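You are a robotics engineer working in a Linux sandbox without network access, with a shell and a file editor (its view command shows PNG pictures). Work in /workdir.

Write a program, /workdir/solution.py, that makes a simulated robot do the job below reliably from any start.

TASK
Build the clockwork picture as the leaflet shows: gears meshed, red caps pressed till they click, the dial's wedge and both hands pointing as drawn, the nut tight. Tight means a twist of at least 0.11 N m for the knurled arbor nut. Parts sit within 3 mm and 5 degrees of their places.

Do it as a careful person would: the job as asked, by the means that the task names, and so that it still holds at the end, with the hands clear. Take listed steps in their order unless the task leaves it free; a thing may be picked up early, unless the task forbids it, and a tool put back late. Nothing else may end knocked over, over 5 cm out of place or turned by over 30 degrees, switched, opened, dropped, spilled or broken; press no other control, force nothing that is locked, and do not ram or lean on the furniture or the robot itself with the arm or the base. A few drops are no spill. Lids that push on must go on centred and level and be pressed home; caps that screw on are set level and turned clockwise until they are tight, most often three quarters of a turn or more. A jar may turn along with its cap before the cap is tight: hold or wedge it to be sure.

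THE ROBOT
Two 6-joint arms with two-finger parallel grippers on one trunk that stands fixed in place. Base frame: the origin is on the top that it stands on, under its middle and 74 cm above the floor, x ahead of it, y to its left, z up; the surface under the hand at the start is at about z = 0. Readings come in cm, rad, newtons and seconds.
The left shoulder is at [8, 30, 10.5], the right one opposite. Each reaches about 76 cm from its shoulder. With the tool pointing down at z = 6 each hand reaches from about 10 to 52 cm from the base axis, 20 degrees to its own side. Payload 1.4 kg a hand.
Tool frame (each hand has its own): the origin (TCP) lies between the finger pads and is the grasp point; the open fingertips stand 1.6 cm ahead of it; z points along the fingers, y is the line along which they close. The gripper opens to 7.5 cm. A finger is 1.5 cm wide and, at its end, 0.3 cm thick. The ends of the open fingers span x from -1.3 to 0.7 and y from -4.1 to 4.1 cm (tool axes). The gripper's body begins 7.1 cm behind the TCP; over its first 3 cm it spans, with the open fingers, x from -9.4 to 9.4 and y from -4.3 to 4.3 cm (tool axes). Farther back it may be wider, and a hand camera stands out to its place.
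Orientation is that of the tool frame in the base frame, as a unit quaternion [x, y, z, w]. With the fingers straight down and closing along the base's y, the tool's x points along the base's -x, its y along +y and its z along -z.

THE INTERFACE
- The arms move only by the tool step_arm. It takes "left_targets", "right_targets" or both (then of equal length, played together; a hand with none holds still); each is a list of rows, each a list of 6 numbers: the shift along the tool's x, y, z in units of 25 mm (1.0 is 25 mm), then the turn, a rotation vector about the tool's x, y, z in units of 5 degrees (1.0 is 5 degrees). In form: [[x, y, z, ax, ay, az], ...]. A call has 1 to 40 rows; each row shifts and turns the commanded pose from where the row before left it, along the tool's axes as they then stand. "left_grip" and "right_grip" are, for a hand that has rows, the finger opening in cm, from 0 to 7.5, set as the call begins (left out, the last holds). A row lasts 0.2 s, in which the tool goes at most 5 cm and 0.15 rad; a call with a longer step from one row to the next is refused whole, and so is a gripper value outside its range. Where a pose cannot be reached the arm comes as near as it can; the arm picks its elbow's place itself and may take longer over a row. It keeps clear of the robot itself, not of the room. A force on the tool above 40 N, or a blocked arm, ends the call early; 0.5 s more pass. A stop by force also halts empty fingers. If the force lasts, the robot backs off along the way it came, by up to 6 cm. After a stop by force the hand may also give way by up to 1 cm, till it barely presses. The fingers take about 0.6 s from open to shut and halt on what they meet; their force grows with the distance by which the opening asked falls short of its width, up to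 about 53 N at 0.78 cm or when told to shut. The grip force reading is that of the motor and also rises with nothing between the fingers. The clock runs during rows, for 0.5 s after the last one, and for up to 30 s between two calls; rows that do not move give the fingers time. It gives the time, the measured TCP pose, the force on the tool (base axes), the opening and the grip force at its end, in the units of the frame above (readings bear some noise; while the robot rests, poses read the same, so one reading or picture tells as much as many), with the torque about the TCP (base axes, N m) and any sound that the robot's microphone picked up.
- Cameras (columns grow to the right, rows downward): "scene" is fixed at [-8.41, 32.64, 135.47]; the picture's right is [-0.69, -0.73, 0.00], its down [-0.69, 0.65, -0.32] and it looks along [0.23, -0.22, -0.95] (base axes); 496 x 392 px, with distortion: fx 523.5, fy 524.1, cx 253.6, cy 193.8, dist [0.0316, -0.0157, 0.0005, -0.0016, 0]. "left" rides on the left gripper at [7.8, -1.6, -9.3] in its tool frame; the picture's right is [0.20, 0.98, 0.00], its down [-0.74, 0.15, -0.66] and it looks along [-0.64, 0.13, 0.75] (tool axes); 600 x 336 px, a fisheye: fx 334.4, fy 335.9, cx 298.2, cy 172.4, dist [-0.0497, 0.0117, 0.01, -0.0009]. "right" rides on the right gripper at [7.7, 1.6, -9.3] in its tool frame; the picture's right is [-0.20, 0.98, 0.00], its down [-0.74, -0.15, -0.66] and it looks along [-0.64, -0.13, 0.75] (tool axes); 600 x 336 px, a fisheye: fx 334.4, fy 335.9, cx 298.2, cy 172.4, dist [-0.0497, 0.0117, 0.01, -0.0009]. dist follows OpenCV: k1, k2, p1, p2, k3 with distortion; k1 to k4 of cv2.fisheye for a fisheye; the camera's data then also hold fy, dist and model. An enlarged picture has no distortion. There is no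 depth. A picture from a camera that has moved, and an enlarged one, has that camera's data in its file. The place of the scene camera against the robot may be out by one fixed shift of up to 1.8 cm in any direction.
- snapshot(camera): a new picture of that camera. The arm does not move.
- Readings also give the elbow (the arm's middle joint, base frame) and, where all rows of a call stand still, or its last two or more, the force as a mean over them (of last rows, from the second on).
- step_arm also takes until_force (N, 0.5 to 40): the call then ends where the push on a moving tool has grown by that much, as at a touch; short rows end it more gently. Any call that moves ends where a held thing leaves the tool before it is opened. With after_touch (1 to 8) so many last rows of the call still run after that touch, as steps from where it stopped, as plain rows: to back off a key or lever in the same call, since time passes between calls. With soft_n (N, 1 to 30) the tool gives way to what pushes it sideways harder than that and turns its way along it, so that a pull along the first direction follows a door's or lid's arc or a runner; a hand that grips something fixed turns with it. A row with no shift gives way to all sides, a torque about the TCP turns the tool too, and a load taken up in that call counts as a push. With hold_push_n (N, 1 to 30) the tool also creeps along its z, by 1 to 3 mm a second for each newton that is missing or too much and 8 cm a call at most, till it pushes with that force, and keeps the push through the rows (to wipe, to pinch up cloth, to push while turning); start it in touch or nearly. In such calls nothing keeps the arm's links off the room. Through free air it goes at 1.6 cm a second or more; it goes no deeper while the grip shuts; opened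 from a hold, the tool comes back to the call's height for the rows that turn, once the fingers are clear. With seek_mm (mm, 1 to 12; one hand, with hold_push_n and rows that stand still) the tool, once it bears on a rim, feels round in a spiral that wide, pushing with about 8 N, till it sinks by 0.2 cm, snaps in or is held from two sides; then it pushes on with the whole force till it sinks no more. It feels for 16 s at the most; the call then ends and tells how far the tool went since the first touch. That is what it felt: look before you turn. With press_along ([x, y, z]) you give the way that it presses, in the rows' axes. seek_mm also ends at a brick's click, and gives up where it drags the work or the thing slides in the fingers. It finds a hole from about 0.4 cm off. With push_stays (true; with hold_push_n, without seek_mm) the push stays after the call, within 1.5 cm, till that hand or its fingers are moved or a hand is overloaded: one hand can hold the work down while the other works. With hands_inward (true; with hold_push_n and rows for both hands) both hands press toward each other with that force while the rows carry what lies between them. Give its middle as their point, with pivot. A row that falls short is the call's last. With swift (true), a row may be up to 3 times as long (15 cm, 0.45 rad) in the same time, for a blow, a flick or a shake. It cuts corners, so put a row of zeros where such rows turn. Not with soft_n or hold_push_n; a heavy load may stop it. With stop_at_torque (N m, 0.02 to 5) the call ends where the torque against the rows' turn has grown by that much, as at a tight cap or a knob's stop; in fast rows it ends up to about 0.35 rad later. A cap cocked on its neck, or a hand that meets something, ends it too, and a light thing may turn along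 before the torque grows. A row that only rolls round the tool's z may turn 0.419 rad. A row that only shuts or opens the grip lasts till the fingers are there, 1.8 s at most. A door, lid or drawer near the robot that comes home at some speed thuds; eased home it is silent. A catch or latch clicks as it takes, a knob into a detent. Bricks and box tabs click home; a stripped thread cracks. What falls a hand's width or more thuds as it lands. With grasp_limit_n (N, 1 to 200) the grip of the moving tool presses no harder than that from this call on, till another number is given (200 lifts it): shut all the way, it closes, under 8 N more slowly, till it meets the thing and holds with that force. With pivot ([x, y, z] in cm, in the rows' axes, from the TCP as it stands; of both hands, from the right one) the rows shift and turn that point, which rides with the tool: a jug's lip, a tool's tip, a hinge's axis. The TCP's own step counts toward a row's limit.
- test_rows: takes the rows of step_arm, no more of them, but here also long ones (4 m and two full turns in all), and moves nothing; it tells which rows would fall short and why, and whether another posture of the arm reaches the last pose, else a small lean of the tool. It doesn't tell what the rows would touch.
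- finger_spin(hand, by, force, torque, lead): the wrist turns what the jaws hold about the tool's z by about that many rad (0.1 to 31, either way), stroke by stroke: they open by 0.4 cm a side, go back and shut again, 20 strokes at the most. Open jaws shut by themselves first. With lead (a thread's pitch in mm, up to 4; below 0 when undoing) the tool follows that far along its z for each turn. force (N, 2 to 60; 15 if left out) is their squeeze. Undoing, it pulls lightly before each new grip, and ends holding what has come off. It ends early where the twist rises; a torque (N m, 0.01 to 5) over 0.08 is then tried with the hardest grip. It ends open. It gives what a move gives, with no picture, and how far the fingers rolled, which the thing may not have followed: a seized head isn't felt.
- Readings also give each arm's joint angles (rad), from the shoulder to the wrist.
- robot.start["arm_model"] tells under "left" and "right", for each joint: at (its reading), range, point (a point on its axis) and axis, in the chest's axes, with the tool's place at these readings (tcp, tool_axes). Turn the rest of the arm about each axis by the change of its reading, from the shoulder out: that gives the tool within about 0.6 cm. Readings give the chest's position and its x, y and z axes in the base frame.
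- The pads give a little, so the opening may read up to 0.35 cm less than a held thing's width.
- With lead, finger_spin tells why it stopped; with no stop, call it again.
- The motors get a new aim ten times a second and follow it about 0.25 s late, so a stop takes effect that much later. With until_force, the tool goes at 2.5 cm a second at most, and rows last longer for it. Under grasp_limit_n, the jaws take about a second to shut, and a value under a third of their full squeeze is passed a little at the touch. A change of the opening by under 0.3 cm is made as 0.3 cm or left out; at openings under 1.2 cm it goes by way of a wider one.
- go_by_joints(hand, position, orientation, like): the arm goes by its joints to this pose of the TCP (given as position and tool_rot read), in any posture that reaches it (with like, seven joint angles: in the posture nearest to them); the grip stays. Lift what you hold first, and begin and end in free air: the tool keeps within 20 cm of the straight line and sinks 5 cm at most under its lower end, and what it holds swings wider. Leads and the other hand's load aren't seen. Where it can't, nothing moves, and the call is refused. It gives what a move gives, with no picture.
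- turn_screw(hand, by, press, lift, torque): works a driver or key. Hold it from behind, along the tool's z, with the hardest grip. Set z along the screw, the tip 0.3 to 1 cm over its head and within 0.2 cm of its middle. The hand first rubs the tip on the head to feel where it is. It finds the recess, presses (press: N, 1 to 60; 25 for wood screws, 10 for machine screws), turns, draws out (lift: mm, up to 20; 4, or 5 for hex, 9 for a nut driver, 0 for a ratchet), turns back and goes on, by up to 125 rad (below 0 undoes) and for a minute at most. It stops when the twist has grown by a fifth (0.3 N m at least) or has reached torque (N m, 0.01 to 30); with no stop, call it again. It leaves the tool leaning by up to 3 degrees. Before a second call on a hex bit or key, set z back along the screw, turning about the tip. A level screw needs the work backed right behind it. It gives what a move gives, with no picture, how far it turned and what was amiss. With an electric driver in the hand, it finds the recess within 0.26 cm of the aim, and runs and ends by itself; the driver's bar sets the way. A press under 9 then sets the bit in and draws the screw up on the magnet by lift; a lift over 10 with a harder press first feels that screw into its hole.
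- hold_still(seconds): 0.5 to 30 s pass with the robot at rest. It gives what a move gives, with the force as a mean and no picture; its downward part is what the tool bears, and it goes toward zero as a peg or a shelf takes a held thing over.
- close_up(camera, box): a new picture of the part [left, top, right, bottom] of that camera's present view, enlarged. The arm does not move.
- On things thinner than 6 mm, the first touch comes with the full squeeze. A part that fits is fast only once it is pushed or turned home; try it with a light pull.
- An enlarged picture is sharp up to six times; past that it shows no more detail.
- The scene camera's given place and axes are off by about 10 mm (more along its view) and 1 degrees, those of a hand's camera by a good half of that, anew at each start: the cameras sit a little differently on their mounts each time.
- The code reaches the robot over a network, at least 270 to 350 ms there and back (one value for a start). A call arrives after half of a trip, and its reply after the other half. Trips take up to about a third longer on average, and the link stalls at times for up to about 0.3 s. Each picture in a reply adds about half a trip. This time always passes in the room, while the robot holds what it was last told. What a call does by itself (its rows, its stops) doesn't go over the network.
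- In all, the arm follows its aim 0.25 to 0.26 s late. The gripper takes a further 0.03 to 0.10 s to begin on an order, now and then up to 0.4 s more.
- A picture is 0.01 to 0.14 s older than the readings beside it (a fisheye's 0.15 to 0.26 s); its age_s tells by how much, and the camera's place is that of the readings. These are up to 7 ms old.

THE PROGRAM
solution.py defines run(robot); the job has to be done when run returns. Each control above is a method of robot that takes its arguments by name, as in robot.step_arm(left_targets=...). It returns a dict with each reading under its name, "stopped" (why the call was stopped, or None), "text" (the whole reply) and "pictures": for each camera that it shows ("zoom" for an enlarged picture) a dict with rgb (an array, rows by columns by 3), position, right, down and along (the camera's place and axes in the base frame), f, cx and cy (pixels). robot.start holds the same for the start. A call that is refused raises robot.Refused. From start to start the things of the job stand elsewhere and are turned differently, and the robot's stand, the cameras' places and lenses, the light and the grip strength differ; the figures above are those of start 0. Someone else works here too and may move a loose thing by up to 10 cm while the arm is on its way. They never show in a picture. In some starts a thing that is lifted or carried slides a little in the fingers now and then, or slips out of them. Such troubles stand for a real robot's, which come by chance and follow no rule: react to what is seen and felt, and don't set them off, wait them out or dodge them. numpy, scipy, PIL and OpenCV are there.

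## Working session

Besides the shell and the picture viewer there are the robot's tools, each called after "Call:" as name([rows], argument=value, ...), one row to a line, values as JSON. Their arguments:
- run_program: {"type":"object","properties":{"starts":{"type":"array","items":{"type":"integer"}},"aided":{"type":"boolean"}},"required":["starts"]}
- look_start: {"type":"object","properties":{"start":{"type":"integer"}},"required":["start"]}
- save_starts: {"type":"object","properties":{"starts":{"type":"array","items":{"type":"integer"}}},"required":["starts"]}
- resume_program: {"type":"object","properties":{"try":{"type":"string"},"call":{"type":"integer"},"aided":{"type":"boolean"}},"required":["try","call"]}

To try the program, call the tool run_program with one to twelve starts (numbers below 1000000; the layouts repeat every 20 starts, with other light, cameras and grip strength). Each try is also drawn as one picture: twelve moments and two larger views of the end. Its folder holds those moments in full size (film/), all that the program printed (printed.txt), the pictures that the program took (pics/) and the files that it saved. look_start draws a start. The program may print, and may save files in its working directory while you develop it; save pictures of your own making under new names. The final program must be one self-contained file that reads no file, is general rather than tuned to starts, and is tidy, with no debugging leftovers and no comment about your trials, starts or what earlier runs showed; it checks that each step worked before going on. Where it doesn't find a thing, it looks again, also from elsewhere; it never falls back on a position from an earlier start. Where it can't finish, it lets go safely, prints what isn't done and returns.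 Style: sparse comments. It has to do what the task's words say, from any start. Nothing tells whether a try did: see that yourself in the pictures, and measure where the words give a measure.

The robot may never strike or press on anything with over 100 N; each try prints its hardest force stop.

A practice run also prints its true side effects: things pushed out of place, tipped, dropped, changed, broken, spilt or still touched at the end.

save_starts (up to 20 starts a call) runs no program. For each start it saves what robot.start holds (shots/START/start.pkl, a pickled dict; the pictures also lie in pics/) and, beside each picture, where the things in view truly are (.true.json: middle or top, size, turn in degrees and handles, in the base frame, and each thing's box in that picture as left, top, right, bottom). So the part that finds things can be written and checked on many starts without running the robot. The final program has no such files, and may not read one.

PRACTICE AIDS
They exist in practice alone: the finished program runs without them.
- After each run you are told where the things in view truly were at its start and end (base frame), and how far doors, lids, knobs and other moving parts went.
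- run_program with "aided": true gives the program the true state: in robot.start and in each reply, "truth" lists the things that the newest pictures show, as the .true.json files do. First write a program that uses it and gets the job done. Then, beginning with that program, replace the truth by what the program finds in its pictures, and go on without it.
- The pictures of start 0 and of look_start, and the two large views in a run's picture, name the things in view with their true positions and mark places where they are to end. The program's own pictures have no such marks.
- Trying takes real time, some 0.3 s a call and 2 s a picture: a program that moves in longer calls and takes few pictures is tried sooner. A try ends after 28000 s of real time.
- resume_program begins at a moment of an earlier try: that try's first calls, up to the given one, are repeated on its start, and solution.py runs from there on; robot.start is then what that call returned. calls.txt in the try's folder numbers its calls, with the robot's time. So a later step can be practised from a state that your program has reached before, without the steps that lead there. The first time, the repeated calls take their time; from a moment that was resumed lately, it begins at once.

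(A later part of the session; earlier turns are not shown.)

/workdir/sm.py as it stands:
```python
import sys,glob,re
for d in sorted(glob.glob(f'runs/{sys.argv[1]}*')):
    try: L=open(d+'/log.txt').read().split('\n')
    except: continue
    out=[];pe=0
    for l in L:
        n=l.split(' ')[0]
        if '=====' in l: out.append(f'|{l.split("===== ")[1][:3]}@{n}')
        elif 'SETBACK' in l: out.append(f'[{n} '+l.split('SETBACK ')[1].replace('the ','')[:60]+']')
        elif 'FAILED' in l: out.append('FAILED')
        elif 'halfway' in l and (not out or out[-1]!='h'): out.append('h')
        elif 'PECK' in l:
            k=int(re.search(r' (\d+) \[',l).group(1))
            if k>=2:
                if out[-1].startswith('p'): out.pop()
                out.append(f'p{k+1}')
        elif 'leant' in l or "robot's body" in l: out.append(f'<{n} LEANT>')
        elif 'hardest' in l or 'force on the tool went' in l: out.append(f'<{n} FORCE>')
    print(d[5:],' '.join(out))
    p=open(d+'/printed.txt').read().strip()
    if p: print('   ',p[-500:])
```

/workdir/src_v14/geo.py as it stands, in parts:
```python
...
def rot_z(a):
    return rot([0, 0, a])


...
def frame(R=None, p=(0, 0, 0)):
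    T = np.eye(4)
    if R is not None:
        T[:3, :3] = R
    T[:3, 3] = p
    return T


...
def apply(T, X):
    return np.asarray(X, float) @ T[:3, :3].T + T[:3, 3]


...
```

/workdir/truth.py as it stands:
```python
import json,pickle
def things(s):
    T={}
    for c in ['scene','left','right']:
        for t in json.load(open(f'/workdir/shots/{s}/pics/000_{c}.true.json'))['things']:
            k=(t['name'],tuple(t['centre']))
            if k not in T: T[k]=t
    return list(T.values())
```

Call:
run_program(starts=[1016,1020,3019,3006,2001,2018,1009], aided=true)

```text
start 1016: the program ran to its end; ended at 338 s after 200 calls; force stops 0; side effects: none; picture: runs/018_start1016/film.png
truly, at the start (base frame, cm): painted slate with axles middle [29.5, 0.0, 2.6], turned -90.0 degrees; brass gear wheel middle [35.9, 30.4, 1.4], turned 157.0 degrees; silver gear wheel middle [15.8, 31.4, 0.8], turned -144.0 degrees; copper gear wheel middle [38.3, 19.1, 1.4], turned -161.0 degrees; black gear wheel middle [27.8, 22.3, 1.4], turned -104.0 degrees; blue gear wheel middle [24.3, 37.0, 1.4], turned -90.0 degrees; clock dial middle [33.6, -25.3, 1.1], turned -79.0 degrees; black hour hand middle [28.7, -40.2, 1.1], turned 140.0 degrees; blue minute hand middle [21.4, -38.1, 1.1], turned 23.0 degrees; red axle cap middle [29.4, -16.1, 0.7], turned -165.0 degrees; red axle cap middle [36.4, -16.6, 1.0], turned -170.0 degrees; red axle cap middle [26.1, -23.2, 1.3], turned 50.0 degrees; red axle cap middle [41.8, -38.4, 0.7], turned 106.0 degrees; red axle cap middle [23.7, -32.9, 1.3], turned 118.0 degrees; knurled arbor nut middle [28.4, -34.2, 1.2], turned 115.0 degrees; clock parts board middle [30.2, -29.6, 0.3], turned -93.0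 degrees
truly, at the end (base frame, cm): painted slate with axles middle [29.5, 0.0, 2.6], turned -90.0 degrees; brass gear wheel middle [28.3, 9.0, 2.5], turned 41.0 degrees; copper gear wheel middle [28.3, 1.4, 2.5], turned -137.0 degrees; black gear wheel middle [29.7, -2.7, 2.5], turned -147.0 degrees; blue gear wheel middle [27.2, -5.4, 2.5], turned -146.0 degrees; clock dial middle [33.6, -25.3, 1.1], turned -79.0 degrees; black hour hand middle [28.7, -40.2, 1.1], turned 140.0 degrees; blue minute hand middle [21.4, -38.1, 1.1], turned 23.0 degrees; red axle cap middle [29.4, -16.1, 0.7], turned -165.0 degrees; red axle cap middle [36.4, -16.6, 1.0], turned -170.0 degrees; red axle cap middle [26.1, -23.2, 1.3], turned 50.0 degrees; red axle cap middle [41.8, -38.4, 0.7], turned 106.0 degrees; red axle cap middle [23.7, -32.9, 1.3], turned 118.0 degrees; knurled arbor nut middle [28.4, -34.2, 1.2], turned 115.0 degrees; gear wheel board middle [29.5, 29.5, 0.3], turned -90.0 degrees; clock parts board middle [30.2, -29.6, 0.3], turned -93.0 degrees

start 1020: the program ran to its end; ended at 373 s after 209 calls; force stops 0; side effects: none; picture: runs/018_start1020/film.png
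truly, at the start (base frame, cm): painted slate with axles middle [29.1, 0.2, 2.6], turned -87.0 degrees; brass gear wheel middle [40.3, 30.7, 1.2], turned 85.0 degrees; silver gear wheel middle [17.0, 32.1, 0.8], turned 179.0 degrees; copper gear wheel middle [40.1, 40.7, 1.2], turned -28.0 degrees; black gear wheel middle [24.3, 24.3, 1.4], turned -26.0 degrees; blue gear wheel middle [24.3, 37.0, 1.4], turned -90.0 degrees; clock dial middle [30.1, -18.4, 1.1], turned 172.0 degrees; black hour hand middle [28.3, -41.8, 1.1], turned 130.0 degrees; blue minute hand middle [38.7, -38.8, 1.4], turned 103.0 degrees; red axle cap middle [20.7, -32.8, 1.3], turned 103.0 degrees; red axle cap middle [17.2, -41.9, 0.7], turned 66.0 degrees; red axle cap middle [40.2, -32.0, 0.7], turned -179.0 degrees; red axle cap middle [27.9, -29.1, 1.3], turned -169.0 degrees; red axle cap middle [36.9, -26.7, 1.3], turned 95.0 degrees; knurled arbor nut middle [39.9, -18.7, 0.7], turned -147.0 degrees; gear wheel board middle [29.5, 29.5, 0.3], turned -90.0 degrees
truly, at the end (base frame, cm): painted slate with axles middle [29.1, 0.2, 2.6], turned -87.0 degrees; brass gear wheel middle [27.4, 9.2, 2.5], turned -55.0 degrees; silver gear wheel middle [24.7, 4.8, 2.5], turned 161.0 degrees; copper gear wheel middle [27.8, 1.5, 2.5], turned -176.0 degrees; black gear wheel middle [29.4, -2.4, 2.5], turned -69.0 degrees; blue gear wheel middle [27.1, -5.3, 2.5], turned -144.0 degrees; clock dial middle [30.1, -18.4, 1.1], turned 172.0 degrees; black hour hand middle [28.3, -41.8, 1.1], turned 130.0 degrees; blue minute hand middle [38.7, -38.8, 1.4], turned 103.0 degrees; red axle cap middle [20.7, -32.8, 1.3], turned 103.0 degrees; red axle cap middle [17.2, -41.9, 0.7], turned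 66.0 degrees; red axle cap middle [40.2, -32.0, 0.7], turned -179.0 degrees; red axle cap middle [27.9, -29.1, 1.3], turned -169.0 degrees; red axle cap middle [36.9, -26.7, 1.3], turned 95.0 degrees; knurled arbor nut middle [39.9, -18.7, 0.7], turned -147.0 degrees; gear wheel board middle [29.5, 29.5, 0.3], turned -90.0 degrees

start 3019: the program ran to its end; ended at 588 s after 265 calls; force stops 0; side effects: none; picture: runs/018_start3019/film.png
truly, at the start (base frame, cm): painted slate with axles middle [26.1, 4.7, 2.6], turned 3.0 degrees; brass gear wheel middle [37.8, 46.7, 1.4], turned 57.0 degrees; silver gear wheel middle [25.0, 40.4, 1.4], turned 93.0 degrees; copper gear wheel middle [36.6, 29.2, 1.4], turned -65.0 degrees; black gear wheel middle [28.4, 34.4, 1.4], turned 21.0 degrees; blue gear wheel middle [12.9, 46.4, 0.8], turned -133.0 degrees; clock dial middle [37.7, -9.9, 1.1], turned -148.0 degrees; black hour hand middle [19.0, -29.4, 0.7], turned 138.0 degrees; blue minute hand middle [38.7, -29.3, 1.1], turned 175.0 degrees; red axle cap middle [27.6, -19.2, 1.3], turned 144.0 degrees; red axle cap middle [41.8, -24.2, 0.7], turned -124.0 degrees; red axle cap middle [34.1, -30.3, 1.3], turned 82.0 degrees; red axle cap middle [28.6, -28.9, 1.3], turned 10.0 degrees; red axle cap middle [20.4, -19.8, 1.3], turned -78.0 degrees; knurled arbor nut middle [25.1, -9.0, 1.2], turned -164.0 degrees; gear wheel board middle [29.5, 39.5, 0.3], turned -90.0 degrees
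truly, at the end (base frame, cm): painted slate with axles middle [26.1, 4.7, 2.6], turned 3.0 degrees; brass gear wheel middle [37.8, 46.7, 1.4], turned 57.0 degrees; silver gear wheel middle [25.0, 40.4, 1.4], turned 93.0 degrees; copper gear wheel middle [36.6, 29.2, 1.4], turned -65.0 degrees; black gear wheel middle [28.4, 34.4, 1.4], turned 21.0 degrees; clock dial middle [35.1, 9.4, 2.0], turned 3.0 degrees; black hour hand middle [35.8, 9.5, 2.9], turned -87.0 degrees; blue minute hand middle [34.1, 9.4, 3.8], turned 94.0 degrees; red axle cap middle [27.6, -19.2, 1.3], turned 143.0 degrees; red axle cap middle [41.8, -24.2, 0.7], turned -124.0 degrees; red axle cap middle [34.1, -30.3, 1.3], turned 82.0 degrees; red axle cap middle [28.6, -28.9, 1.3], turned 10.0 degrees; red axle cap middle [20.4, -19.8, 1.3], turned -78.0 degrees; knurled arbor nut middle [35.1, 9.4, 4.9], turned 108.0 degrees; gear wheel board middle [29.5, 39.5, 0.3], turned -90.0 degrees; napkin middle [25.0, -45.3, 2.0], its own corners [[24.1, -36.5, 0.1], [22.7, -43.5, 0.6], [24.0, -55.7, 0.1], [33.1, -39.4, 0.1]], 24% lying open

start 3006: the program ran to its end; ended at 617 s after 281 calls; force stops 0; side effects: none; picture: runs/018_start3006/film.png
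truly, at the start (base frame, cm): painted slate with axles middle [21.5, 5.0, 2.6], turned 2.0 degrees; brass gear wheel middle [34.6, 47.0, 1.3], turned 29.0 degrees; silver gear wheel middle [20.6, 35.6, 1.4], turned -81.0 degrees; copper gear wheel middle [28.1, 34.4, 1.4], turned -105.0 degrees; black gear wheel middle [19.9, 22.8, 1.3], turned -4.0 degrees; blue gear wheel middle [21.8, 43.3, 1.4], turned 158.0 degrees; clock dial middle [28.2, -20.4, 1.1], turned 104.0 degrees; black hour hand middle [19.5, -29.2, 1.1], turned -76.0 degrees; blue minute hand middle [21.4, -12.1, 1.1], turned -75.0 degrees; red axle cap middle [20.0, -18.4, 1.3], turned 102.0 degrees; red axle cap middle [33.4, -33.8, 1.3], turned 126.0 degrees; red axle cap middle [13.1, -20.3, 0.7], turned -81.0 degrees; red axle cap middle [34.6, -23.9, 1.3], turned -170.0 degrees; red axle cap middle [25.0, -27.8, 1.3], turned 172.0 degrees; knurled arbor nut middle [17.5, -33.6, 1.2], turned 143.0 degrees; clockwork leaflet middle [48.6, -7.1, 13.3], turned -91.0 degrees
truly, at the end (base frame, cm): painted slate with axles middle [21.6, 4.9, 2.6], turned 2.0 degrees; brass gear wheel middle [34.6, 47.0, 1.3], turned 29.0 degrees; silver gear wheel middle [20.6, 35.6, 1.4], turned -81.0 degrees; copper gear wheel middle [28.1, 34.4, 1.4], turned -105.0 degrees; black gear wheel middle [19.9, 22.8, 1.3], turned -4.0 degrees; blue gear wheel middle [21.8, 43.3, 1.4], turned 158.0 degrees; clock dial middle [30.6, 9.6, 2.0], turned 2.0 degrees; black hour hand middle [31.3, 9.5, 2.9], turned -89.0 degrees; blue minute hand middle [29.7, 9.5, 3.8], turned 91.0 degrees; red axle cap middle [20.0, -18.4, 1.3], turned 101.0 degrees; red axle cap middle [33.4, -33.8, 1.3], turned 126.0 degrees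; red axle cap middle [13.1, -20.3, 0.7], turned -81.0 degrees; red axle cap middle [34.7, -23.9, 1.3], turned -170.0 degrees; red axle cap middle [25.1, -27.8, 1.3], turned 172.0 degrees; knurled arbor nut middle [30.6, 9.5, 4.9], turned 143.0 degrees; gear wheel board middle [25.7, 36.9, 0.3], turned -81.0 degrees

start 2001: the program ran to its end; ended at 359 s after 193 calls; force stops 0; side effects: none; picture: runs/018_start2001/film.png
truly, at the start (base frame, cm): painted slate with axles middle [26.1, 14.4, 2.6], turned 170.0 degrees; brass gear wheel middle [38.0, 48.3, 1.4], turned -104.0 degrees; silver gear wheel middle [25.6, 41.7, 1.4], turned 5.0 degrees; copper gear wheel middle [25.1, 30.4, 1.4], turned -105.0 degrees; black gear wheel middle [39.5, 35.3, 1.3], turned -111.0 degrees; blue gear wheel middle [16.6, 48.2, 0.8], turned -116.0 degrees; clock dial middle [34.0, -6.7, 1.0], turned 98.0 degrees; black hour hand middle [33.4, -26.2, 1.1], turned -91.0 degrees; blue minute hand middle [28.0, -19.0, 1.1], turned 64.0 degrees; red axle cap middle [27.8, -8.6, 1.3], turned -136.0 degrees; red axle cap middle [18.7, -23.1, 0.7], turned 84.0 degrees; red axle cap middle [20.4, -7.3, 1.3], turned 90.0 degrees; red axle cap middle [29.0, -27.9, 1.3], turned -68.0 degrees; red axle cap middle [18.7, -30.7, 0.7], turned 150.0 degrees; knurled arbor nut middle [38.3, -22.8, 1.2], turned 88.0 degrees; gear wheel board middle [29.5, 39.5, 0.3], turned -90.0 degrees
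truly, at the end (base frame, cm): painted slate with axles middle [26.1, 14.4, 2.6], turned 170.0 degrees; brass gear wheel middle [38.0, 48.3, 1.4], turned -104.0 degrees; silver gear wheel middle [25.6, 41.7, 1.4], turned 5.0 degrees; copper gear wheel middle [25.1, 30.4, 1.4], turned -105.0 degrees; black gear wheel middle [39.5, 35.3, 1.3], turned -111.0 degrees; blue gear wheel middle [16.6, 48.2, 0.8], turned -116.0 degrees; clock dial middle [34.0, -6.7, 1.0], turned 99.0 degrees; black hour hand middle [33.4, -26.2, 1.1], turned -91.0 degrees; blue minute hand middle [28.0, -19.0, 1.1], turned 64.0 degrees; red axle cap middle [31.6, 17.6, 4.0], turned 29.0 degrees; red axle cap middle [27.7, 15.3, 4.0], turned -142.0 degrees; red axle cap middle [35.2, 14.0, 4.0], turned 138.0 degrees; red axle cap middle [23.5, 14.6, 4.0], turned -43.0 degrees; red axle cap middle [21.1, 17.5, 4.0], turned 51.0 degrees; knurled arbor nut middle [38.3, -22.7, 1.2], turned 89.0 degrees; napkin middle [25.0, -45.3, 2.0], its own corners [[24.1, -36.5, 0.1], [22.7, -43.5, 0.6], [24.0, -55.7, 0.1], [33.1, -39.4, 0.1]], 24% lying open

start 2018: the program ran to its end; ended at 429 s after 268 calls; force stops 2, the hardest at 51 N; side effects: none; picture: runs/018_start2018/film.png
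truly, at the start (base frame, cm): painted slate with axles middle [30.8, 10.4, 2.6], turned -92.0 degrees; brass gear wheel middle [29.7, 49.8, 1.4], turned 91.0 degrees; silver gear wheel middle [24.3, 39.0, 1.4], turned -90.0 degrees; copper gear wheel middle [29.2, 31.6, 1.4], turned 119.0 degrees; black gear wheel middle [39.7, 44.0, 1.2], turned 143.0 degrees; blue gear wheel middle [17.0, 44.6, 0.8], turned 174.0 degrees; clock dial middle [38.5, -8.9, 1.1], turned 133.0 degrees; black hour hand middle [25.8, -6.4, 0.8], turned 87.0 degrees; blue minute hand middle [28.6, -11.1, 1.1], turned 118.0 degrees; red axle cap middle [36.9, -28.6, 1.3], turned 75.0 degrees; red axle cap middle [20.1, -25.0, 1.3], turned -168.0 degrees; red axle cap middle [19.2, -20.9, 0.9], turned 68.0 degrees; red axle cap middle [19.3, -16.2, 1.0], turned 58.0 degrees; red axle cap middle [18.7, -33.2, 0.7], turned 58.0 degrees; knurled arbor nut middle [20.6, -6.3, 0.9], turned -105.0 degrees; gear wheel board middle [29.5, 39.5, 0.3], turned -90.0 degrees
truly, at the end (base frame, cm): painted slate with axles middle [30.8, 10.4, 2.6], turned -92.0 degrees; brass gear wheel middle [29.7, 49.8, 1.4], turned 91.0 degrees; silver gear wheel middle [24.3, 39.0, 1.4], turned -90.0 degrees; copper gear wheel middle [29.2, 31.6, 1.4], turned 119.0 degrees; black gear wheel middle [39.7, 44.0, 1.2], turned 143.0 degrees; blue gear wheel middle [17.0, 44.6, 0.8], turned 174.0 degrees; clock dial middle [38.5, -8.9, 1.1], turned 133.0 degrees; black hour hand middle [25.8, -6.4, 0.8], turned 87.0 degrees; blue minute hand middle [28.6, -11.1, 1.1], turned 118.0 degrees; red axle cap middle [29.6, 11.7, 4.0], turned 84.0 degrees; red axle cap middle [26.8, 15.3, 4.0], turned -75.0 degrees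; red axle cap middle [28.4, 5.0, 4.0], turned -154.0 degrees; red axle cap middle [29.9, 19.4, 4.0], turned 39.0 degrees; red axle cap middle [31.0, 7.7, 4.0], turned -17.0 degrees; knurled arbor nut middle [20.6, -6.3, 0.9], turned -105.0 degrees; gear wheel board middle [29.5, 39.5, 0.3], turned -90.0 degrees

start 1009: the program ran to its end; ended at 345 s after 199 calls; force stops 0; side effects: none; picture: runs/018_start1009/film.png
truly, at the start (base frame, cm): painted slate with axles middle [31.5, 6.5, 2.6], turned -175.0 degrees; brass gear wheel middle [41.1, 41.4, 1.4], turned -123.0 degrees; silver gear wheel middle [29.3, 34.0, 1.4], turned -90.0 degrees; copper gear wheel middle [35.6, 26.1, 1.4], turned 167.0 degrees; black gear wheel middle [29.0, 46.5, 1.4], turned -47.0 degrees; blue gear wheel middle [12.6, 40.6, 0.8], turned -3.0 degrees; clock dial middle [30.3, -17.2, 1.1], turned 81.0 degrees; black hour hand middle [36.2, -27.9, 1.1], turned -35.0 degrees; blue minute hand middle [42.9, -27.0, 1.1], turned -119.0 degrees; red axle cap middle [39.1, -22.7, 1.3], turned -131.0 degrees; red axle cap middle [36.9, -10.8, 0.7], turned 175.0 degrees; red axle cap middle [35.7, -37.8, 1.3], turned 144.0 degrees; red axle cap middle [44.6, -12.8, 1.0], turned 172.0 degrees; red axle cap middle [40.8, -15.1, 1.3], turned -20.0 degrees; knurled arbor nut middle [30.9, -30.8, 1.2], turned 69.0 degrees; gear wheel board middle [34.5, 34.5, 0.3], turned -90.0 degrees
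truly, at the end (base frame, cm): painted slate with axles middle [31.5, 6.5, 2.6], turned -175.0 degrees; brass gear wheel middle [40.3, 8.5, 2.5], turned -175.0 degrees; silver gear wheel middle [35.8, 11.1, 2.5], turned -140.0 degrees; copper gear wheel middle [32.7, 7.8, 2.5], turned 140.0 degrees; black gear wheel middle [28.9, 6.1, 2.5], turned -56.0 degrees; blue gear wheel middle [25.8, 8.2, 2.5], turned -155.0 degrees; clock dial middle [30.3, -17.2, 1.1], turned 81.0 degrees; black hour hand middle [36.2, -27.9, 1.1], turned -35.0 degrees; blue minute hand middle [42.9, -27.0, 1.1], turned -119.0 degrees; red axle cap middle [39.1, -22.7, 1.3], turned -131.0 degrees; red axle cap middle [36.9, -10.8, 0.7], turned 175.0 degrees; red axle cap middle [35.7, -37.8, 1.3], turned 144.0 degrees; red axle cap middle [44.6, -12.8, 1.0], turned 172.0 degrees; red axle cap middle [40.8, -15.1, 1.3], turned -20.0 degrees; knurled arbor nut middle [30.9, -30.8, 1.2], turned 69.0 degrees; gear wheel board middle [34.5, 34.5, 0.3], turned -90.0 degrees
```

```bash
cd /workdir; python sm.py 018; grep -n -i "went\|hardest\|above 40\|stopped" runs/018_start2018/log.txt | cut -c1-250 | head -20
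```

```text
018_start1009 |bra@55 |sil@79 |cop@103 |bla@130 |blu@155 h
018_start1016 |bra@58 |sil@79 h |cop@124 p3 |bla@151 |blu@178
018_start1020 |bra@51 |sil@74 h p4 |cop@127 |bla@151 [160 black gear left fingers ] |blu@184
018_start2001 |cap@52 [62 cap is not where it was ] |cap@85 |cap@108 h |cap@146 |cap@167
018_start2018 |cap@56 |cap@76 |cap@115 [121 fingers do not get round cap ] [133 cap is not where it was ] [139 fingers do not get round cap ] |cap@163 |cap@186 [200 fingers do not get round cap ] [211 cap is not where it was ] [243 no grasp on cap was settled ]
018_start3006 |dia@54 |hou@78 p4 [107 hour hand does not go on ] h |min@141 |nut@164
018_start3019 |dia@53 |hou@78 h |min@118 |nut@144
200:125    step right 12 [26.88 -26.74 11.95] F [-0.60 -0.30 -1.10] 2.85 stopped in row 7 (left hand): the force on the tool passed its limit at 51 N (the readings are from after the stop) (hand on the other arm) right hand out of reach, approached a
324:204    step right 12 [26.49 -25.50 11.85] F [-0.10 0.20 0.50] 2.82 stopped in row 7 (right hand): the force on the tool passed its limit at 51 N (the readings are from after the stop) (hand on the other arm) right hand out of reach, approached as
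```

```bash
cd /workdir && sed -n 178,235p runs/018_start2018/log.txt | cut -c1-420; echo ...; sed -n 305,400p runs/018_start2018/log.txt | cut -c1-330
```

```text
112 PECK cap 1 [-0.01 0.02 0.07] 
113    step right 6 [26.70 14.79 5.02] F [-1.24 1.14 12.12] 1.47  heard: snap t=187
113 SNAP snap
114    step right 4 [26.73 14.82 3.93] F [-0.07 1.15 2.20] 2.56   t=189
115    step right 5 [26.83 15.01 6.82] F [-1.70 -2.50 -1.50] 2.56   t=191
115 ===== cap
115 choose cap [(146, 'l', False), (86, 'l', True), (139, 'r', False), (86, 'r', True)]
116    step right 37 [25.96 -36.30 12.89] F [0.90 -0.30 0.74] 2.56   t=200
117    step left 34 [17.51 -19.41 10.62] F [-0.20 -3.50 0.80] 2.62  left hand out of reach, approached as far as the arm can: row 31 (row 31: the arm would meet the other arm; short by 2.7 cm and 0.035 rad) t=206
118 look cap 0.67 87.20 [18.88 -21.66 1.74] [0.46 -0.41 1.08] 26.52
118 choose cap [(129, 'l', False), (69, 'l', True), (137, 'r', False), (84, 'r', True)]
119    step left 6 [17.33 -19.62 9.99] F [-0.30 -1.60 -0.20] 2.62  left hand out of reach, approached as far as the arm can: row 1 (row 1: the arm would meet the other arm; short by 0.6 cm and 0.0 rad) t=209
120 look cap 0.67 86.76 [18.64 -21.71 1.73] [-0.24 -0.05 -0.01] 26.44
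121    step left 21 [17.38 -19.70 10.00] F [-0.50 0.60 0.50] 2.62  left hand out of reach, approached as far as the arm can: row 2 (row 2: the arm would meet the other arm; short by 0.4 cm and 0.0 rad) t=210
121 grasp miss [-2.35 2.93 -6.31] 3.89
121 SETBACK the fingers do not get round the cap 
cap: the fingers do not get round the cap
121 choose cap [(145, 'l', False), (85, 'l', True), (141, 'r', False), (88, 'r', True)]
122    step left 31 [17.37 -19.72 10.16] F [0.40 2.30 0.60] 2.62  left hand out of reach, approached as far as the arm can: row 2 (row 2: the arm would meet the other arm; short by 0.1 cm and 0.105 rad) t=212
123 look cap 0.64 83.45 [18.67 -21.64 1.67] [0.03 0.06 -0.06] 26.34
123 choose cap [(158, 'l', False), (98, 'l', True), (149, 'r', False), (96, 'r', True)]
124    step left 33 [17.36 -19.73 10.15] F [-0.50 1.70 -0.40] 2.62  left hand out of reach, approached as far as the arm can: row 1 (row 1: the arm would meet the other arm; short by 0.3 cm and 0.0 rad) t=214
125    step right 12 [26.88 -26.74 11.95] F [-0.60 -0.30 -1.10] 2.85 stopped in row 7 (left hand): the force on the tool passed its limit at 51 N (the readings are from after the stop) (hand on the other arm) right hand out of reach, approached as far as the arm can: row 7 (row 7: the arm would meet the other arm; short by 2.1 cm and 0.035 rad) t=216
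126 look cap 0.00 0 [18.63 -21.68 1.97] [-0.04 -0.04 0.29] 26.34
128 scan cap [29.68 -35.37 1.20] 0.17 22.58 [30.38 -34.61 0.07] 87.26
129 scan cap [28.68 -13.50 1.20] 0.27 35.42 [28.65 -11.58 0.15] 90.13
130 scan cap [47.43 -7.00 1.20] 0.55 66.22 [49.31 -5.19 0.03] 151.47
131 scan cap [47.43 -11.25 1.20] 0.57 68.12 [47.30 -10.27 1.11] 150.90
132 scan cap [37.31 -32.62 1.20] 0.32 38.58 [38.71 -32.15 0.19] 139.98
133 scan cap [46.56 -15.62 1.20] 0.26 30.87 [46.92 -14.27 1.04] 145.93
133 SETBACK the cap is not where it was 
cap: the cap is not where it was
133 choose cap [(61, 'r', False), (9, 'r', True)]
134    step left 33 [13.97 -14.33 8.64] F [-1.10 -1.60 0.30] 2.62  left hand out of reach, approached as far as the arm can: row 1 (row 1: joint 4 at its end (1 is at the shoulder); short by 0.4 cm and 0.0 rad) t=223
135    step right 7 [29.24 -26.92 11.41] F [-1.00 0.60 0.10] 2.85  right hand out of reach, approached as far as the arm can: row 2 (row 2: the arm would meet the other arm; short by 2.0 cm and 0.07 rad) t=224
136 look cap 0.69 91.22 [36.18 -29.75 0.76] [0.16 -0.23 -0.14] 0.00
136 choose cap [(61, 'r', False), (9, 'r', True)]
137    step right 9 [29.24 -26.96 11.36] F [-1.10 -0.30 -0.40] 2.85  right hand out of reach, approached as far as the arm can: row 1 (row 1: the arm would meet the other arm; short by 1.4 cm and 0.035 rad) t=227
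138 look cap 0.71 94.18 [36.17 -29.74 0.75] [-0.01 0.00 -0.01] 0.00
139    step right 33 [29.24 -26.96 11.36] F [-1.40 -0.10 -0.10] 2.85  right hand out of reach, approached as far as the arm can: row 1 (row 1: the arm would meet the other arm; short by 0.4 cm and 0.0 rad) t=228
139 grasp miss [6.79 3.11 -9.46] 12.34
139 SETBACK the fingers do not get round the cap 
cap: the fingers do not get round the cap
139 choose cap [(61, 'r', False), (9, 'r', True)]
140    step left 31 [26.05 36.09 12.98] F [0.97 -0.01 0.59] 2.62   t=235
141    step right 14 [36.17 -29.61 5.96] F [0.00 0.00 0.50] 2.85   t=239
142 look cap 0.75 97.00 [35.91 -29.58 0.74] [-0.26 0.16 -0.01] 0.00
142 choose cap [(61, 'r', False), (9, 'r', True)]
143    step right 4 [35.94 -29.65 3.57] F [-0.70 0.80 0.40] 2.85   t=242
144 look cap 0.75 97.73 [35.92 -29.61 0.76] [0.01 -0.03 0.01] 0.00
145    step right 6 [35.94 -29.51 2.02] F [-0.60 0.40 0.40] 2.85   t=244
145 grasp miss [0.07 0.07 -0.12] 0.17
146    step right 4 [35.96 -29.53 1.94] F [-1.58 0.06 0.15] 1.47   t=246
147    step right 4 [35.86 -29.55 3.50] F [-0.40 0.10 -0.70] 1.47   t=248
148 free 0.80 [0.07 -0.01 1.84] [-0.95 -1.41]
148 load cap 0.80 51.35 [0.06 -0.02 1.84] d [0.13 -0.02 -0.13] [-0.00 -0.00 -0.00] axis [0.04 -0.00]
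149    step right 22 [29.57 11.24 7.41] F [1.80 0.90 0.50] 1.47   t=254
150 sight 0.79 640.56 0.14
...
192 scan cap [47.85 -14.00 1.20] 0.16 21.56 [48.98 -13.31 -0.58] 25.49
193 scan cap [48.85 -6.50 1.20] 0.63 75.52 [49.40 -5.62 -0.78] 39.45
194 scan cap [22.60 -34.75 1.20] 0.37 47.24 [21.68 -36.33 1.47] 86.54
194 choose cap [(147, 'l', False), (87, 'l', True), (143, 'r', False), (87, 'r', True)]
195    step right 13 [26.11 -36.32 13.29] F [1.33 -0.36 0.71] 0.00   t=322
196    step left 34 [17.38 -19.57 10.90] F [-0.10 2.50 -1.20] 2.62  left hand out of reach, approached as far as the arm can: row 31 (row 31: the arm would meet the other arm; short by 2.7 cm and 0.035 rad) t=329
197 look cap 0.66 86.21 [18.84 -21.65 1.68] [0.37 -0.18 1.00] 26.58
197 choose cap [(128, 'l', False), (68, 'l', True), (136, 'r', False), (80, 'r', True)]
198    step left 7 [17.17 -19.72 10.02] F [0.10 -2.00 1.40] 2.62  left hand out of reach, approached as far as the arm can: row 1 (row 1: the arm would meet the other arm; short by 0.3 cm and 0.0 rad) t=331
199 look cap 0.67 87.66 [18.62 -21.70 1.83] [-0.22 -0.06 0.15] 26.79
200    step left 21 [17.17 -19.70 9.88] F [-0.70 -0.70 0.70] 2.62  left hand out of reach, approached as far as the arm can: row 1 (row 1: the arm would meet the other arm; short by 0.4 cm and 0.0 rad) t=333
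200 grasp miss [-2.21 2.81 -6.22] 4.76
200 SETBACK the fingers do not get round the cap 
cap: the fingers do not get round the cap
200 choose cap [(149, 'l', False), (90, 'l', True), (146, 'r', False), (91, 'r', True)]
201    step left 31 [17.16 -19.70 9.88] F [0.30 -0.60 0.60] 2.62  left hand out of reach, approached as far as the arm can: row 1 (row 1: the arm would meet the other arm; short by 0.7 cm and 0.0 rad) t=334
202 look cap 0.68 88.45 [18.61 -21.66 1.72] [-0.01 0.04 -0.11] 27.40
202 choose cap [(162, 'l', False), (102, 'l', True), (153, 'r', False), (98, 'r', True)]
203    step left 33 [17.16 -19.70 9.87] F [0.20 -0.80 0.50] 2.62  left hand out of reach, approached as far as the arm can: row 1 (row 1: the arm would meet the other arm; short by 0.7 cm and 0.0 rad) t=336
204    step right 12 [26.49 -25.50 11.85] F [-0.10 0.20 0.50] 2.82 stopped in row 7 (right hand): the force on the tool passed its limit at 51 N (the readings are from after the stop) (hand on the other arm) right hand out of reach, approached as far as the arm can: row 7 (row 7: the arm would meet the other arm; short by 2.3 cm
205 look cap 0.00 0 [18.56 -21.68 2.01] [-0.05 -0.02 0.30] 27.40
207 scan cap [36.96 -32.31 1.20] 0.28 33.24 [37.18 -31.39 1.33] 141.33
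208 scan cap [48.46 -6.68 1.20] 0.53 61.99 [49.69 -5.29 0.40] 152.37
209 scan cap [28.83 -33.68 1.20] 0.19 25.17 [30.00 -34.07 0.14] 86.92
210 scan cap [46.58 -12.56 1.20] 0.52 61.86 [47.75 -11.52 1.35] 151.69
211 scan cap [48.21 -11.06 1.20] 0.59 70.56 [47.49 -10.58 1.44] 152.13
211 SETBACK the cap is not where it was 
cap: the cap is not where it was
212    step left 33 [13.59 -13.20 8.40] F [-0.50 -0.30 -0.10] 2.62  left hand out of reach, approached as far as the arm can: row 1 (row 1: joint 4 at its end (1 is at the shoulder); short by 0.7 cm and 0.0 rad) t=344
213    step right 9 [25.31 -23.86 12.49] F [5.90 -16.90 -5.10] 0.00  right hand out of reach, approached as far as the arm can: row 2 (row 2: the arm would meet the other arm; short by 0.7 cm and 0.017 rad) t=346
215 scan cap [36.55 -31.82 1.20] 0.24 29.26 [37.09 -31.41 0.90] 140.30
216 scan cap [38.30 -3.45 1.20] 0.31 37.34 [38.48 -2.36 1.11] 141.37
217 scan cap [46.68 -12.07 1.20] 0.51 60.43 [47.57 -11.08 1.33] 150.68
218 scan cap [27.68 -34.07 1.20] 0.19 24.38 [27.93 -32.81 1.22] 94.59
219 scan cap [30.68 -38.95 1.20] 0.23 29.24 [30.58 -40.77 0.91] 94.69
220 scan cap [48.43 -10.57 1.20] 0.48 57.19 [49.15 -10.47 -0.88] 29.01
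221    step right 18 [24.58 -24.88 13.41] F [-0.52 0.58 -0.49] 0.00   t=355
223 scan cap [18.49 -21.91 1.20] 0.65 86.06 [18.74 -21.68 0.10] 27.35
224 scan cap [13.12 -4.41 1.20] 0.33 38.47 [13.41 -2.87 1.06] 79.21
225 scan cap [37.12 -33.03 1.20] 0.43 51.60 [36.66 -31.98 0.80] 93.45
226 scan cap [26.12 -13.91 1.20] 0.33 37.00 [26.32 -16.25 4.12] 142.96
227 scan cap [11.37 -9.16 1.20] 0.31 37.36 [10.37 -8.71 1.53] 84.86
228 scan cap [14.24 -15.41 1.20] 0.09 16.59 [14.27 -15.35 1.96] 149.81
228 choose cap [(143, 'l', False), (83, 'l', True), (135, 'r', False), (81, 'r', True)]
229    step left 30 [22.59 -7.45 10.85] F [0.00 -3.10 0.20] 2.62  left hand out of reach, approached as far as the arm can: row 6 (row 6: the arm would meet the other arm; short by 0.9 cm and 0.017 rad) t=363
230    step right 24 [24.36 -24.65 13.29] F [1.60 1.10 0.70] 2.82  right hand out of reach, approached as far as the arm can: row 2 (row 2: the arm would meet the other arm; short by 0.4 cm and 0.087 rad) t=364
231 look cap 0.69 91.47 [18.39 -21.56 0.66] [-0.03 0.07 -0.05] 27.00
231 choose cap [(154, 'l', False), (94, 'l', True), (148, 'r', False), (92, 'r', True)]
232    step left 23 [22.95 -6.85 10.87] F [1.40 -3.40 0.00] 2.62  left hand out of reach, approached as far as the arm can: row 1 (row 1: the arm would meet the other arm; short by 2.2 cm and 0.035 rad) t=366
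233    step right 23 [24.30 -24.38 13.25] F [0.20 -0.10 0.70] 2.82  right hand out of reach, approached as far as the arm can: row 2 (row 2: the arm would meet the other arm; short by 0.5 cm and 0.087 rad) t=367
234 look cap 0.70 92.44 [18.40 -21.59 0.72] [0.02 -0.03 0.06] 26.86
234 choose cap [(154, 'l', False), (94, 'l', True), (148, 'r', False), (92, 'r', True)]
235    step left 23 [23.37 -6.58 10.95] F [0.10 0.80 -0.30] 2.62  left hand out of reach, approached as far as the arm can: row 1 (row 1: the arm would meet the other arm; short by 2.3 cm and 0.035 rad) t=369
236    step right 23 [24.20 -24.19 13.17] F [-0.70 -0.50 1.20] 2.82  right hand out of reach, approached as far as the arm can: row 2 (row 2: the arm would meet the other arm; short by 0.5 cm and 0.087 rad) t=371
237 look cap 0.72 94.51 [18.40 -21.61 0.70] [-0.01 -0.02 -0.03] 26.72
237 choose cap [(152, 'l', False), (92, 'l', True), (145, 'r', False), (90, 'r', True)]
238    step left 23 [23.70 -6.13 10.97] F [0.90 -2.40 0.10] 2.62  left hand out of reach, approached as far as the arm can: row 1 (row 1: the arm would meet the other arm; short by 2.5 cm and 0.035 rad) t=373
239    step right 22 [24.20 -24.08 13.06] F [-1.10 0.30 1.10] 2.82  right hand out of reach, approached as far as the arm can: row 2 (row 2: the arm would meet the other arm; short by 0.4 cm and 0.087 rad) t=374
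240 look cap 0.71 93.57 [18.42 -21.61 0.66] [0.02 0.00 -0.03] 26.60
240 choose cap [(153, 'l', False), (93, 'l', True), (146, 'r', False), (91, 'r', True)]
241    step left 23 [24.04 -5.84 10.97] F [0.30 -2.60 0.40] 2.62  left hand out of reach, approached as far as the arm can: row 1 (row 1: the arm would meet the other arm; short by 2.4 cm and 0.035 rad) t=376
242    step right 22 [24.10 -23.89 13.01] F [-0.70 -1.10 0.90] 2.82  right hand out of reach, approached as far as the arm can: row 2 (row 2: the arm would meet the other arm; short by 0.4 cm and 0.087 rad) t=377
243 look cap 0.72 95.31 [18.40 -21.59 0.73] [-0.02 0.02 0.07] 26.95
243 choose cap [(152, 'l', False), (92, 'l', True), (145, 'r', False), (89, 'r', True)]
243 SETBACK no grasp on the cap was settled 
cap: no grasp on the cap was settled
243 choose cap [(144, 'l', False), (84, 'l', True), (137, 'r', False), (82, 'r', True)]
244    step left 22 [24.64 -5.19 10.97] F [0.00 -1.60 -0.10] 2.62  left hand out of reach, approached as far as the arm can: row 1 (row 1: the arm would meet the other arm; short by 2.2 cm and 0.035 rad) t=379
245    step right 21 [23.91 -23.32 12.71] F [1.40 -0.60 1.50] 2.82  right hand out of reach, approached as far as the arm can: row 3 (row 3: the arm would meet the other arm; short by 0.4 cm and 0.087 rad) t=381
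246 look cap 0.72 93.97 [18.43 -21.56 0.69] [0.03 0.04 -0.03] 27.34
246 choose cap [(149, 'l', False), (89, 'l', True), (139, 'r', False), (85, 'r', True)]
247    step left 22 [26.06 36.16 12.73] F [0.93 0.41 0.44] 2.62   t=387
248    step right 20 [16.89 -21.51 5.79] F [0.60 0.80 0.50] 2.82   t=392
249 look cap 0.78 100.38 [18.55 -21.43 0.86] [0.12 0.12 0.16] 26.47
249 choose cap [(152, 'l', False), (92, 'l', True), (141, 'r', False), (85, 'r', True)]
250    step right 3 [17.80 -21.51 3.61] F [-0.90 0.40 1.20] 2.82   t=394
251 look cap 0.76 96.98 [18.53 -21.44 0.85] [-0.03 -0.01 -0.01] 26.79
252    step right 7 [18.18 -21.55 2.07] F [-0.50 0.90 -0.20] 2.82   t=397
252 grasp miss [-0.04 -0.07 -0.01] 0.12
253    step right 4 [18.18 -21.50 2.07] F [-0.05 0.90 0.42] 1.47   t=399
254    step right 4 [17.71 -21.53 3.69] F [0.80 0.20 -0.50] 1.47   t=401
255 free 0.78 [-0.08 -0.03 1.93] [9.41 1.45]
255 load cap 0.78 50.41 [-0.09 -0.02 1.94] d [-0.01 -0.02 -0.01] [0.00 -0.00 0.00] axis [10.06 0.00]
256    step right 32 [27.95 4.55 7.39] F [0.90 1.70 0.00] 1.47   t=409
257 sight 0.81 681.21 0.23
257 surprise 1.53
257 learn right [0.19 0.01 -0.13] [0.10 0.25 -0.29] -> [0.15 0.01 -0.10] [0.09 0.19 -0.24] [-0.06 0.40 0.48 1.86 3.15 -0.57] [30.63 9.79] -92.74
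258 free 0.87 [-0.11 -0.03 1.97] [10.54 0.58]
258 load cap 0.87 55.01 [-0.11 -0.03 1.98] d [-0.02 -0.01 0.04] [0.00 -0.00 0.00] axis [10.06 0.00]
258 off [-0.24 -0.05 1.98] [0.02 -0.13 -0.66]
259    step right 5 [27.71 4.73 6.65] F [0.10 0.10 0.90] 1.47   t=412
260 sight 0.81 645.26 0.01
261 free 0.83 [-0.12 -0.03 1.98] [10.58 0.54]
261 load cap 0.83 52.06 [-0.12 -0.03 2.00] d [-0.01 -0.00 0.01] [0.00 -0.00 0.00] axis [10.06 0.00]
261 off [0.08 -0.08 1.27] [0.14 -0.14 0.08]
262    step right 7 [27.76 4.63 5.55] F [0.00 0.70 1.20] 1.47   t=416
```

View /workdir/runs/018_start2018/film.png

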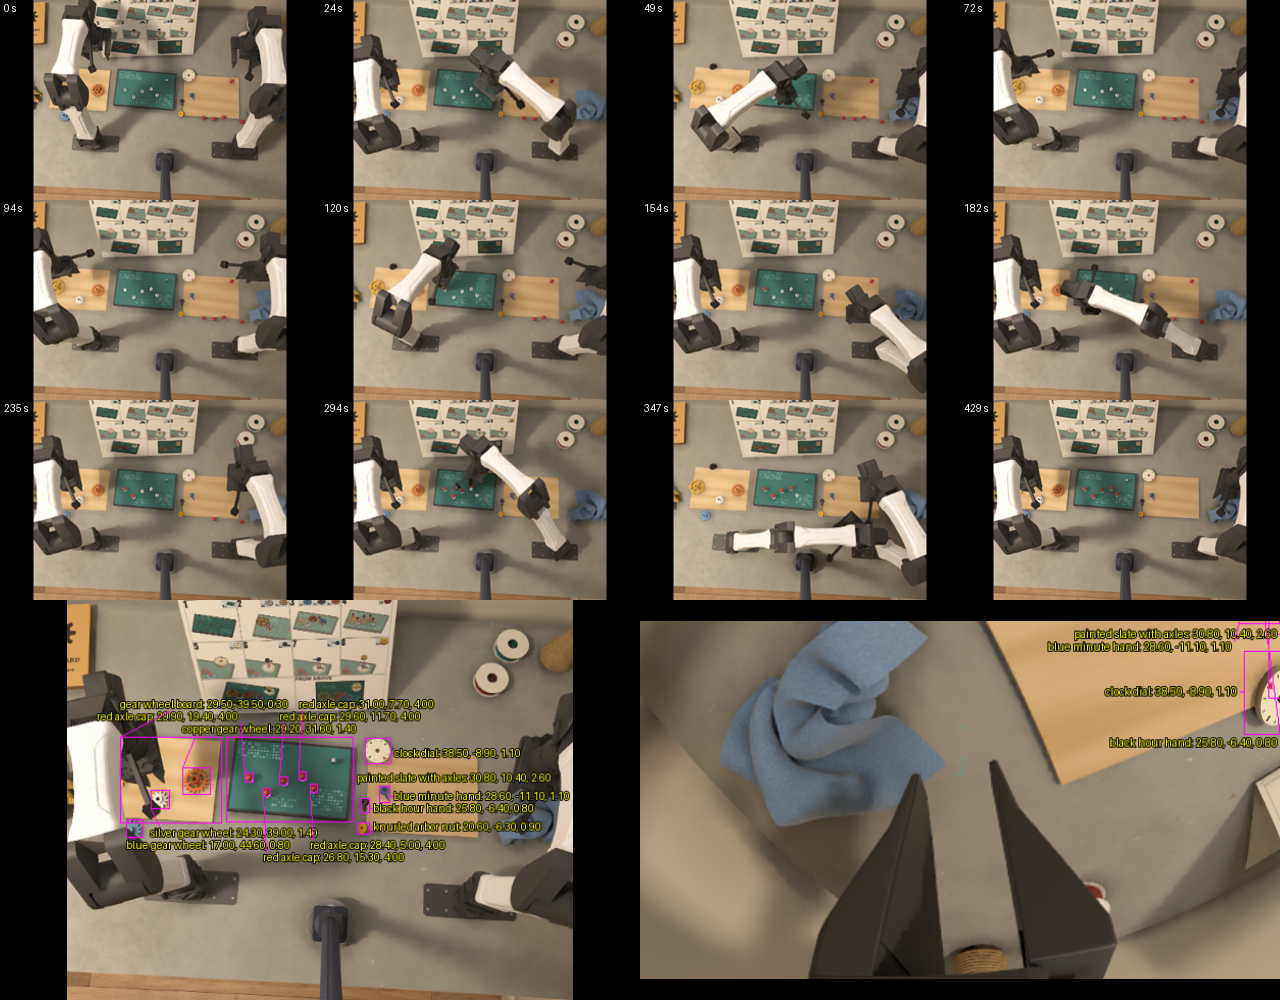

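```bash
cd /workdir && grep -l "other arm" runs/*/log.txt; cat > o_other.py <<'EOF'
import glob,re,numpy as np
for f in sorted(glob.glob('runs/01[3-8]*/log.txt')):
    pos={}; best=(99,None); n=0
    for l in open(f):
        m=re.match(r'(\d+) +step (\w+) \d+ \[(\S+) (\S+) (\S+)\]',l)
        if not m: continue
        s=m[2]; p=np.array([float(m[i]) for i in(3,4,5)]); pos[s]=p
        w=1 if s=='left' else -1
        a=np.array([6,-30*w]); b=np.array([26,-36.2*w]); t=np.clip((p[:2]-a)@(b-a)/((b-a)@(b-a)),0,1); d=np.linalg.norm(p[:2]-a-t*(b-a))
        n+='other arm' in l
        if d<best[0]: best=(round(d,1),m[1],s,p.round(0).tolist())
    if best[0]<24 or n: print(f[5:-8],best,n)
EOF
python o_other.py; python - <<'EOF'
import sys; sys.path[:0]=['/workdir','/workdir/src']
from job import *
from truth import things
for s in range(20):
    sl=[t for t in things(s) if 'slate' in t['name']][0]
    S=frame(rot_z(sl['yaw']*DEG),[*sl['centre'][:2],1.6])
    print(s,sl['centre'][:2],sl['yaw'],[apply(S,[*a,0])[:2].round(0).tolist() for a in (AXLES['brass'],AXLES['blue'],ARBOR)])
EOF
```

```text
runs/018_start2018/log.txt
013_start5001 (np.float64(19.3), '302', 'right', [22.0, 15.0, 7.0]) 0
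013_start5002 (np.float64(9.8), '258', 'left', [21.0, -24.0, 2.0]) 0
013_start5003 (np.float64(18.4), '187', 'left', [15.0, -14.0, 6.0]) 0
013_start5004 (np.float64(20.5), '202', 'right', [26.0, 15.0, 7.0]) 0
013_start5006 (np.float64(12.7), '268', 'left', [15.0, -19.0, 4.0]) 0
013_start5007 (np.float64(17.3), '202', 'left', [24.0, -17.0, 2.0]) 0
013_start5010 (np.float64(13.3), '261', 'left', [26.0, -22.0, 3.0]) 0
014_start3006 (np.float64(21.2), '93', 'left', [21.0, -12.0, 5.0]) 0
016_start5013 (np.float64(23.4), '315', 'left', [16.0, -9.0, 4.0]) 0
016_start5014 (np.float64(15.0), '313', 'left', [25.0, -20.0, 3.0]) 0
016_start5015 (np.float64(22.0), '202', 'left', [26.0, -13.0, 4.0]) 0
016_start5017 (np.float64(22.9), '385', 'left', [19.0, -10.0, 4.0]) 0
016_start5018 (np.float64(15.8), '201', 'left', [16.0, -17.0, 6.0]) 0
016_start5021 (np.float64(18.8), '284', 'right', [23.0, 16.0, 7.0]) 0
016_start5027 (np.float64(17.2), '219', 'left', [23.0, -17.0, 5.0]) 0
018_start2001 (np.float64(15.4), '192', 'right', [21.0, 18.0, 7.0]) 0
018_start2018 (np.float64(13.1), '198', 'left', [17.0, -20.0, 10.0]) 28
018_start3006 (np.float64(21.2), '149', 'left', [21.0, -12.0, 3.0]) 0
018_start3019 (np.float64(18.9), '156', 'left', [24.0, -16.0, 5.0]) 0
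0 [29.1, 0.2] -87.0 [[27.0, 9.0], [27.0, -5.0], [34.0, -9.0]]
1 [26.1, 14.4] 170.0 [[35.0, 14.0], [21.0, 18.0], [16.0, 12.0]]
2 [31.5, -0.6] 169.0 [[41.0, -1.0], [27.0, 3.0], [22.0, -3.0]]
3 [24.2, 14.4] -88.0 [[23.0, 23.0], [22.0, 9.0], [29.0, 5.0]]
4 [29.6, 10.4] -97.0 [[30.0, 19.0], [27.0, 5.0], [33.0, 1.0]]
5 [26.6, 0.8] -173.0 [[35.0, 3.0], [21.0, 2.0], [18.0, -5.0]]
6 [21.5, 5.0] 2.0 [[13.0, 3.0], [27.0, 3.0], [31.0, 10.0]]
7 [34.8, 16.2] -90.0 [[34.0, 25.0], [32.0, 11.0], [39.0, 7.0]]
8 [34.5, 5.0] -90.0 [[33.0, 14.0], [32.0, -0.0], [39.0, -4.0]]
9 [31.5, 6.5] -175.0 [[40.0, 8.0], [26.0, 8.0], [23.0, 1.0]]
10 [31.4, 12.8] 6.0 [[23.0, 11.0], [37.0, 11.0], [40.0, 18.0]]
11 [34.5, 5.0] -90.0 [[33.0, 14.0], [32.0, -0.0], [39.0, -4.0]]
12 [34.2, 6.2] -93.0 [[33.0, 15.0], [32.0, 1.0], [38.0, -3.0]]
13 [32.2, 1.7] -17.0 [[23.0, 3.0], [37.0, -2.0], [42.0, 3.0]]
14 [35.0, 16.3] -92.0 [[34.0, 25.0], [32.0, 11.0], [39.0, 7.0]]
15 [35.3, 6.7] -89.0 [[34.0, 16.0], [33.0, 1.0], [40.0, -2.0]]
16 [29.5, 0.0] -90.0 [[28.0, 9.0], [27.0, -5.0], [34.0, -9.0]]
17 [31.3, 9.5] -87.0 [[30.0, 18.0], [29.0, 4.0], [36.0, 1.0]]
18 [30.8, 10.4] -92.0 [[30.0, 19.0], [28.0, 5.0], [35.0, 1.0]]
19 [26.1, 4.7] 3.0 [[17.0, 3.0], [32.0, 3.0], [35.0, 9.0]]
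```

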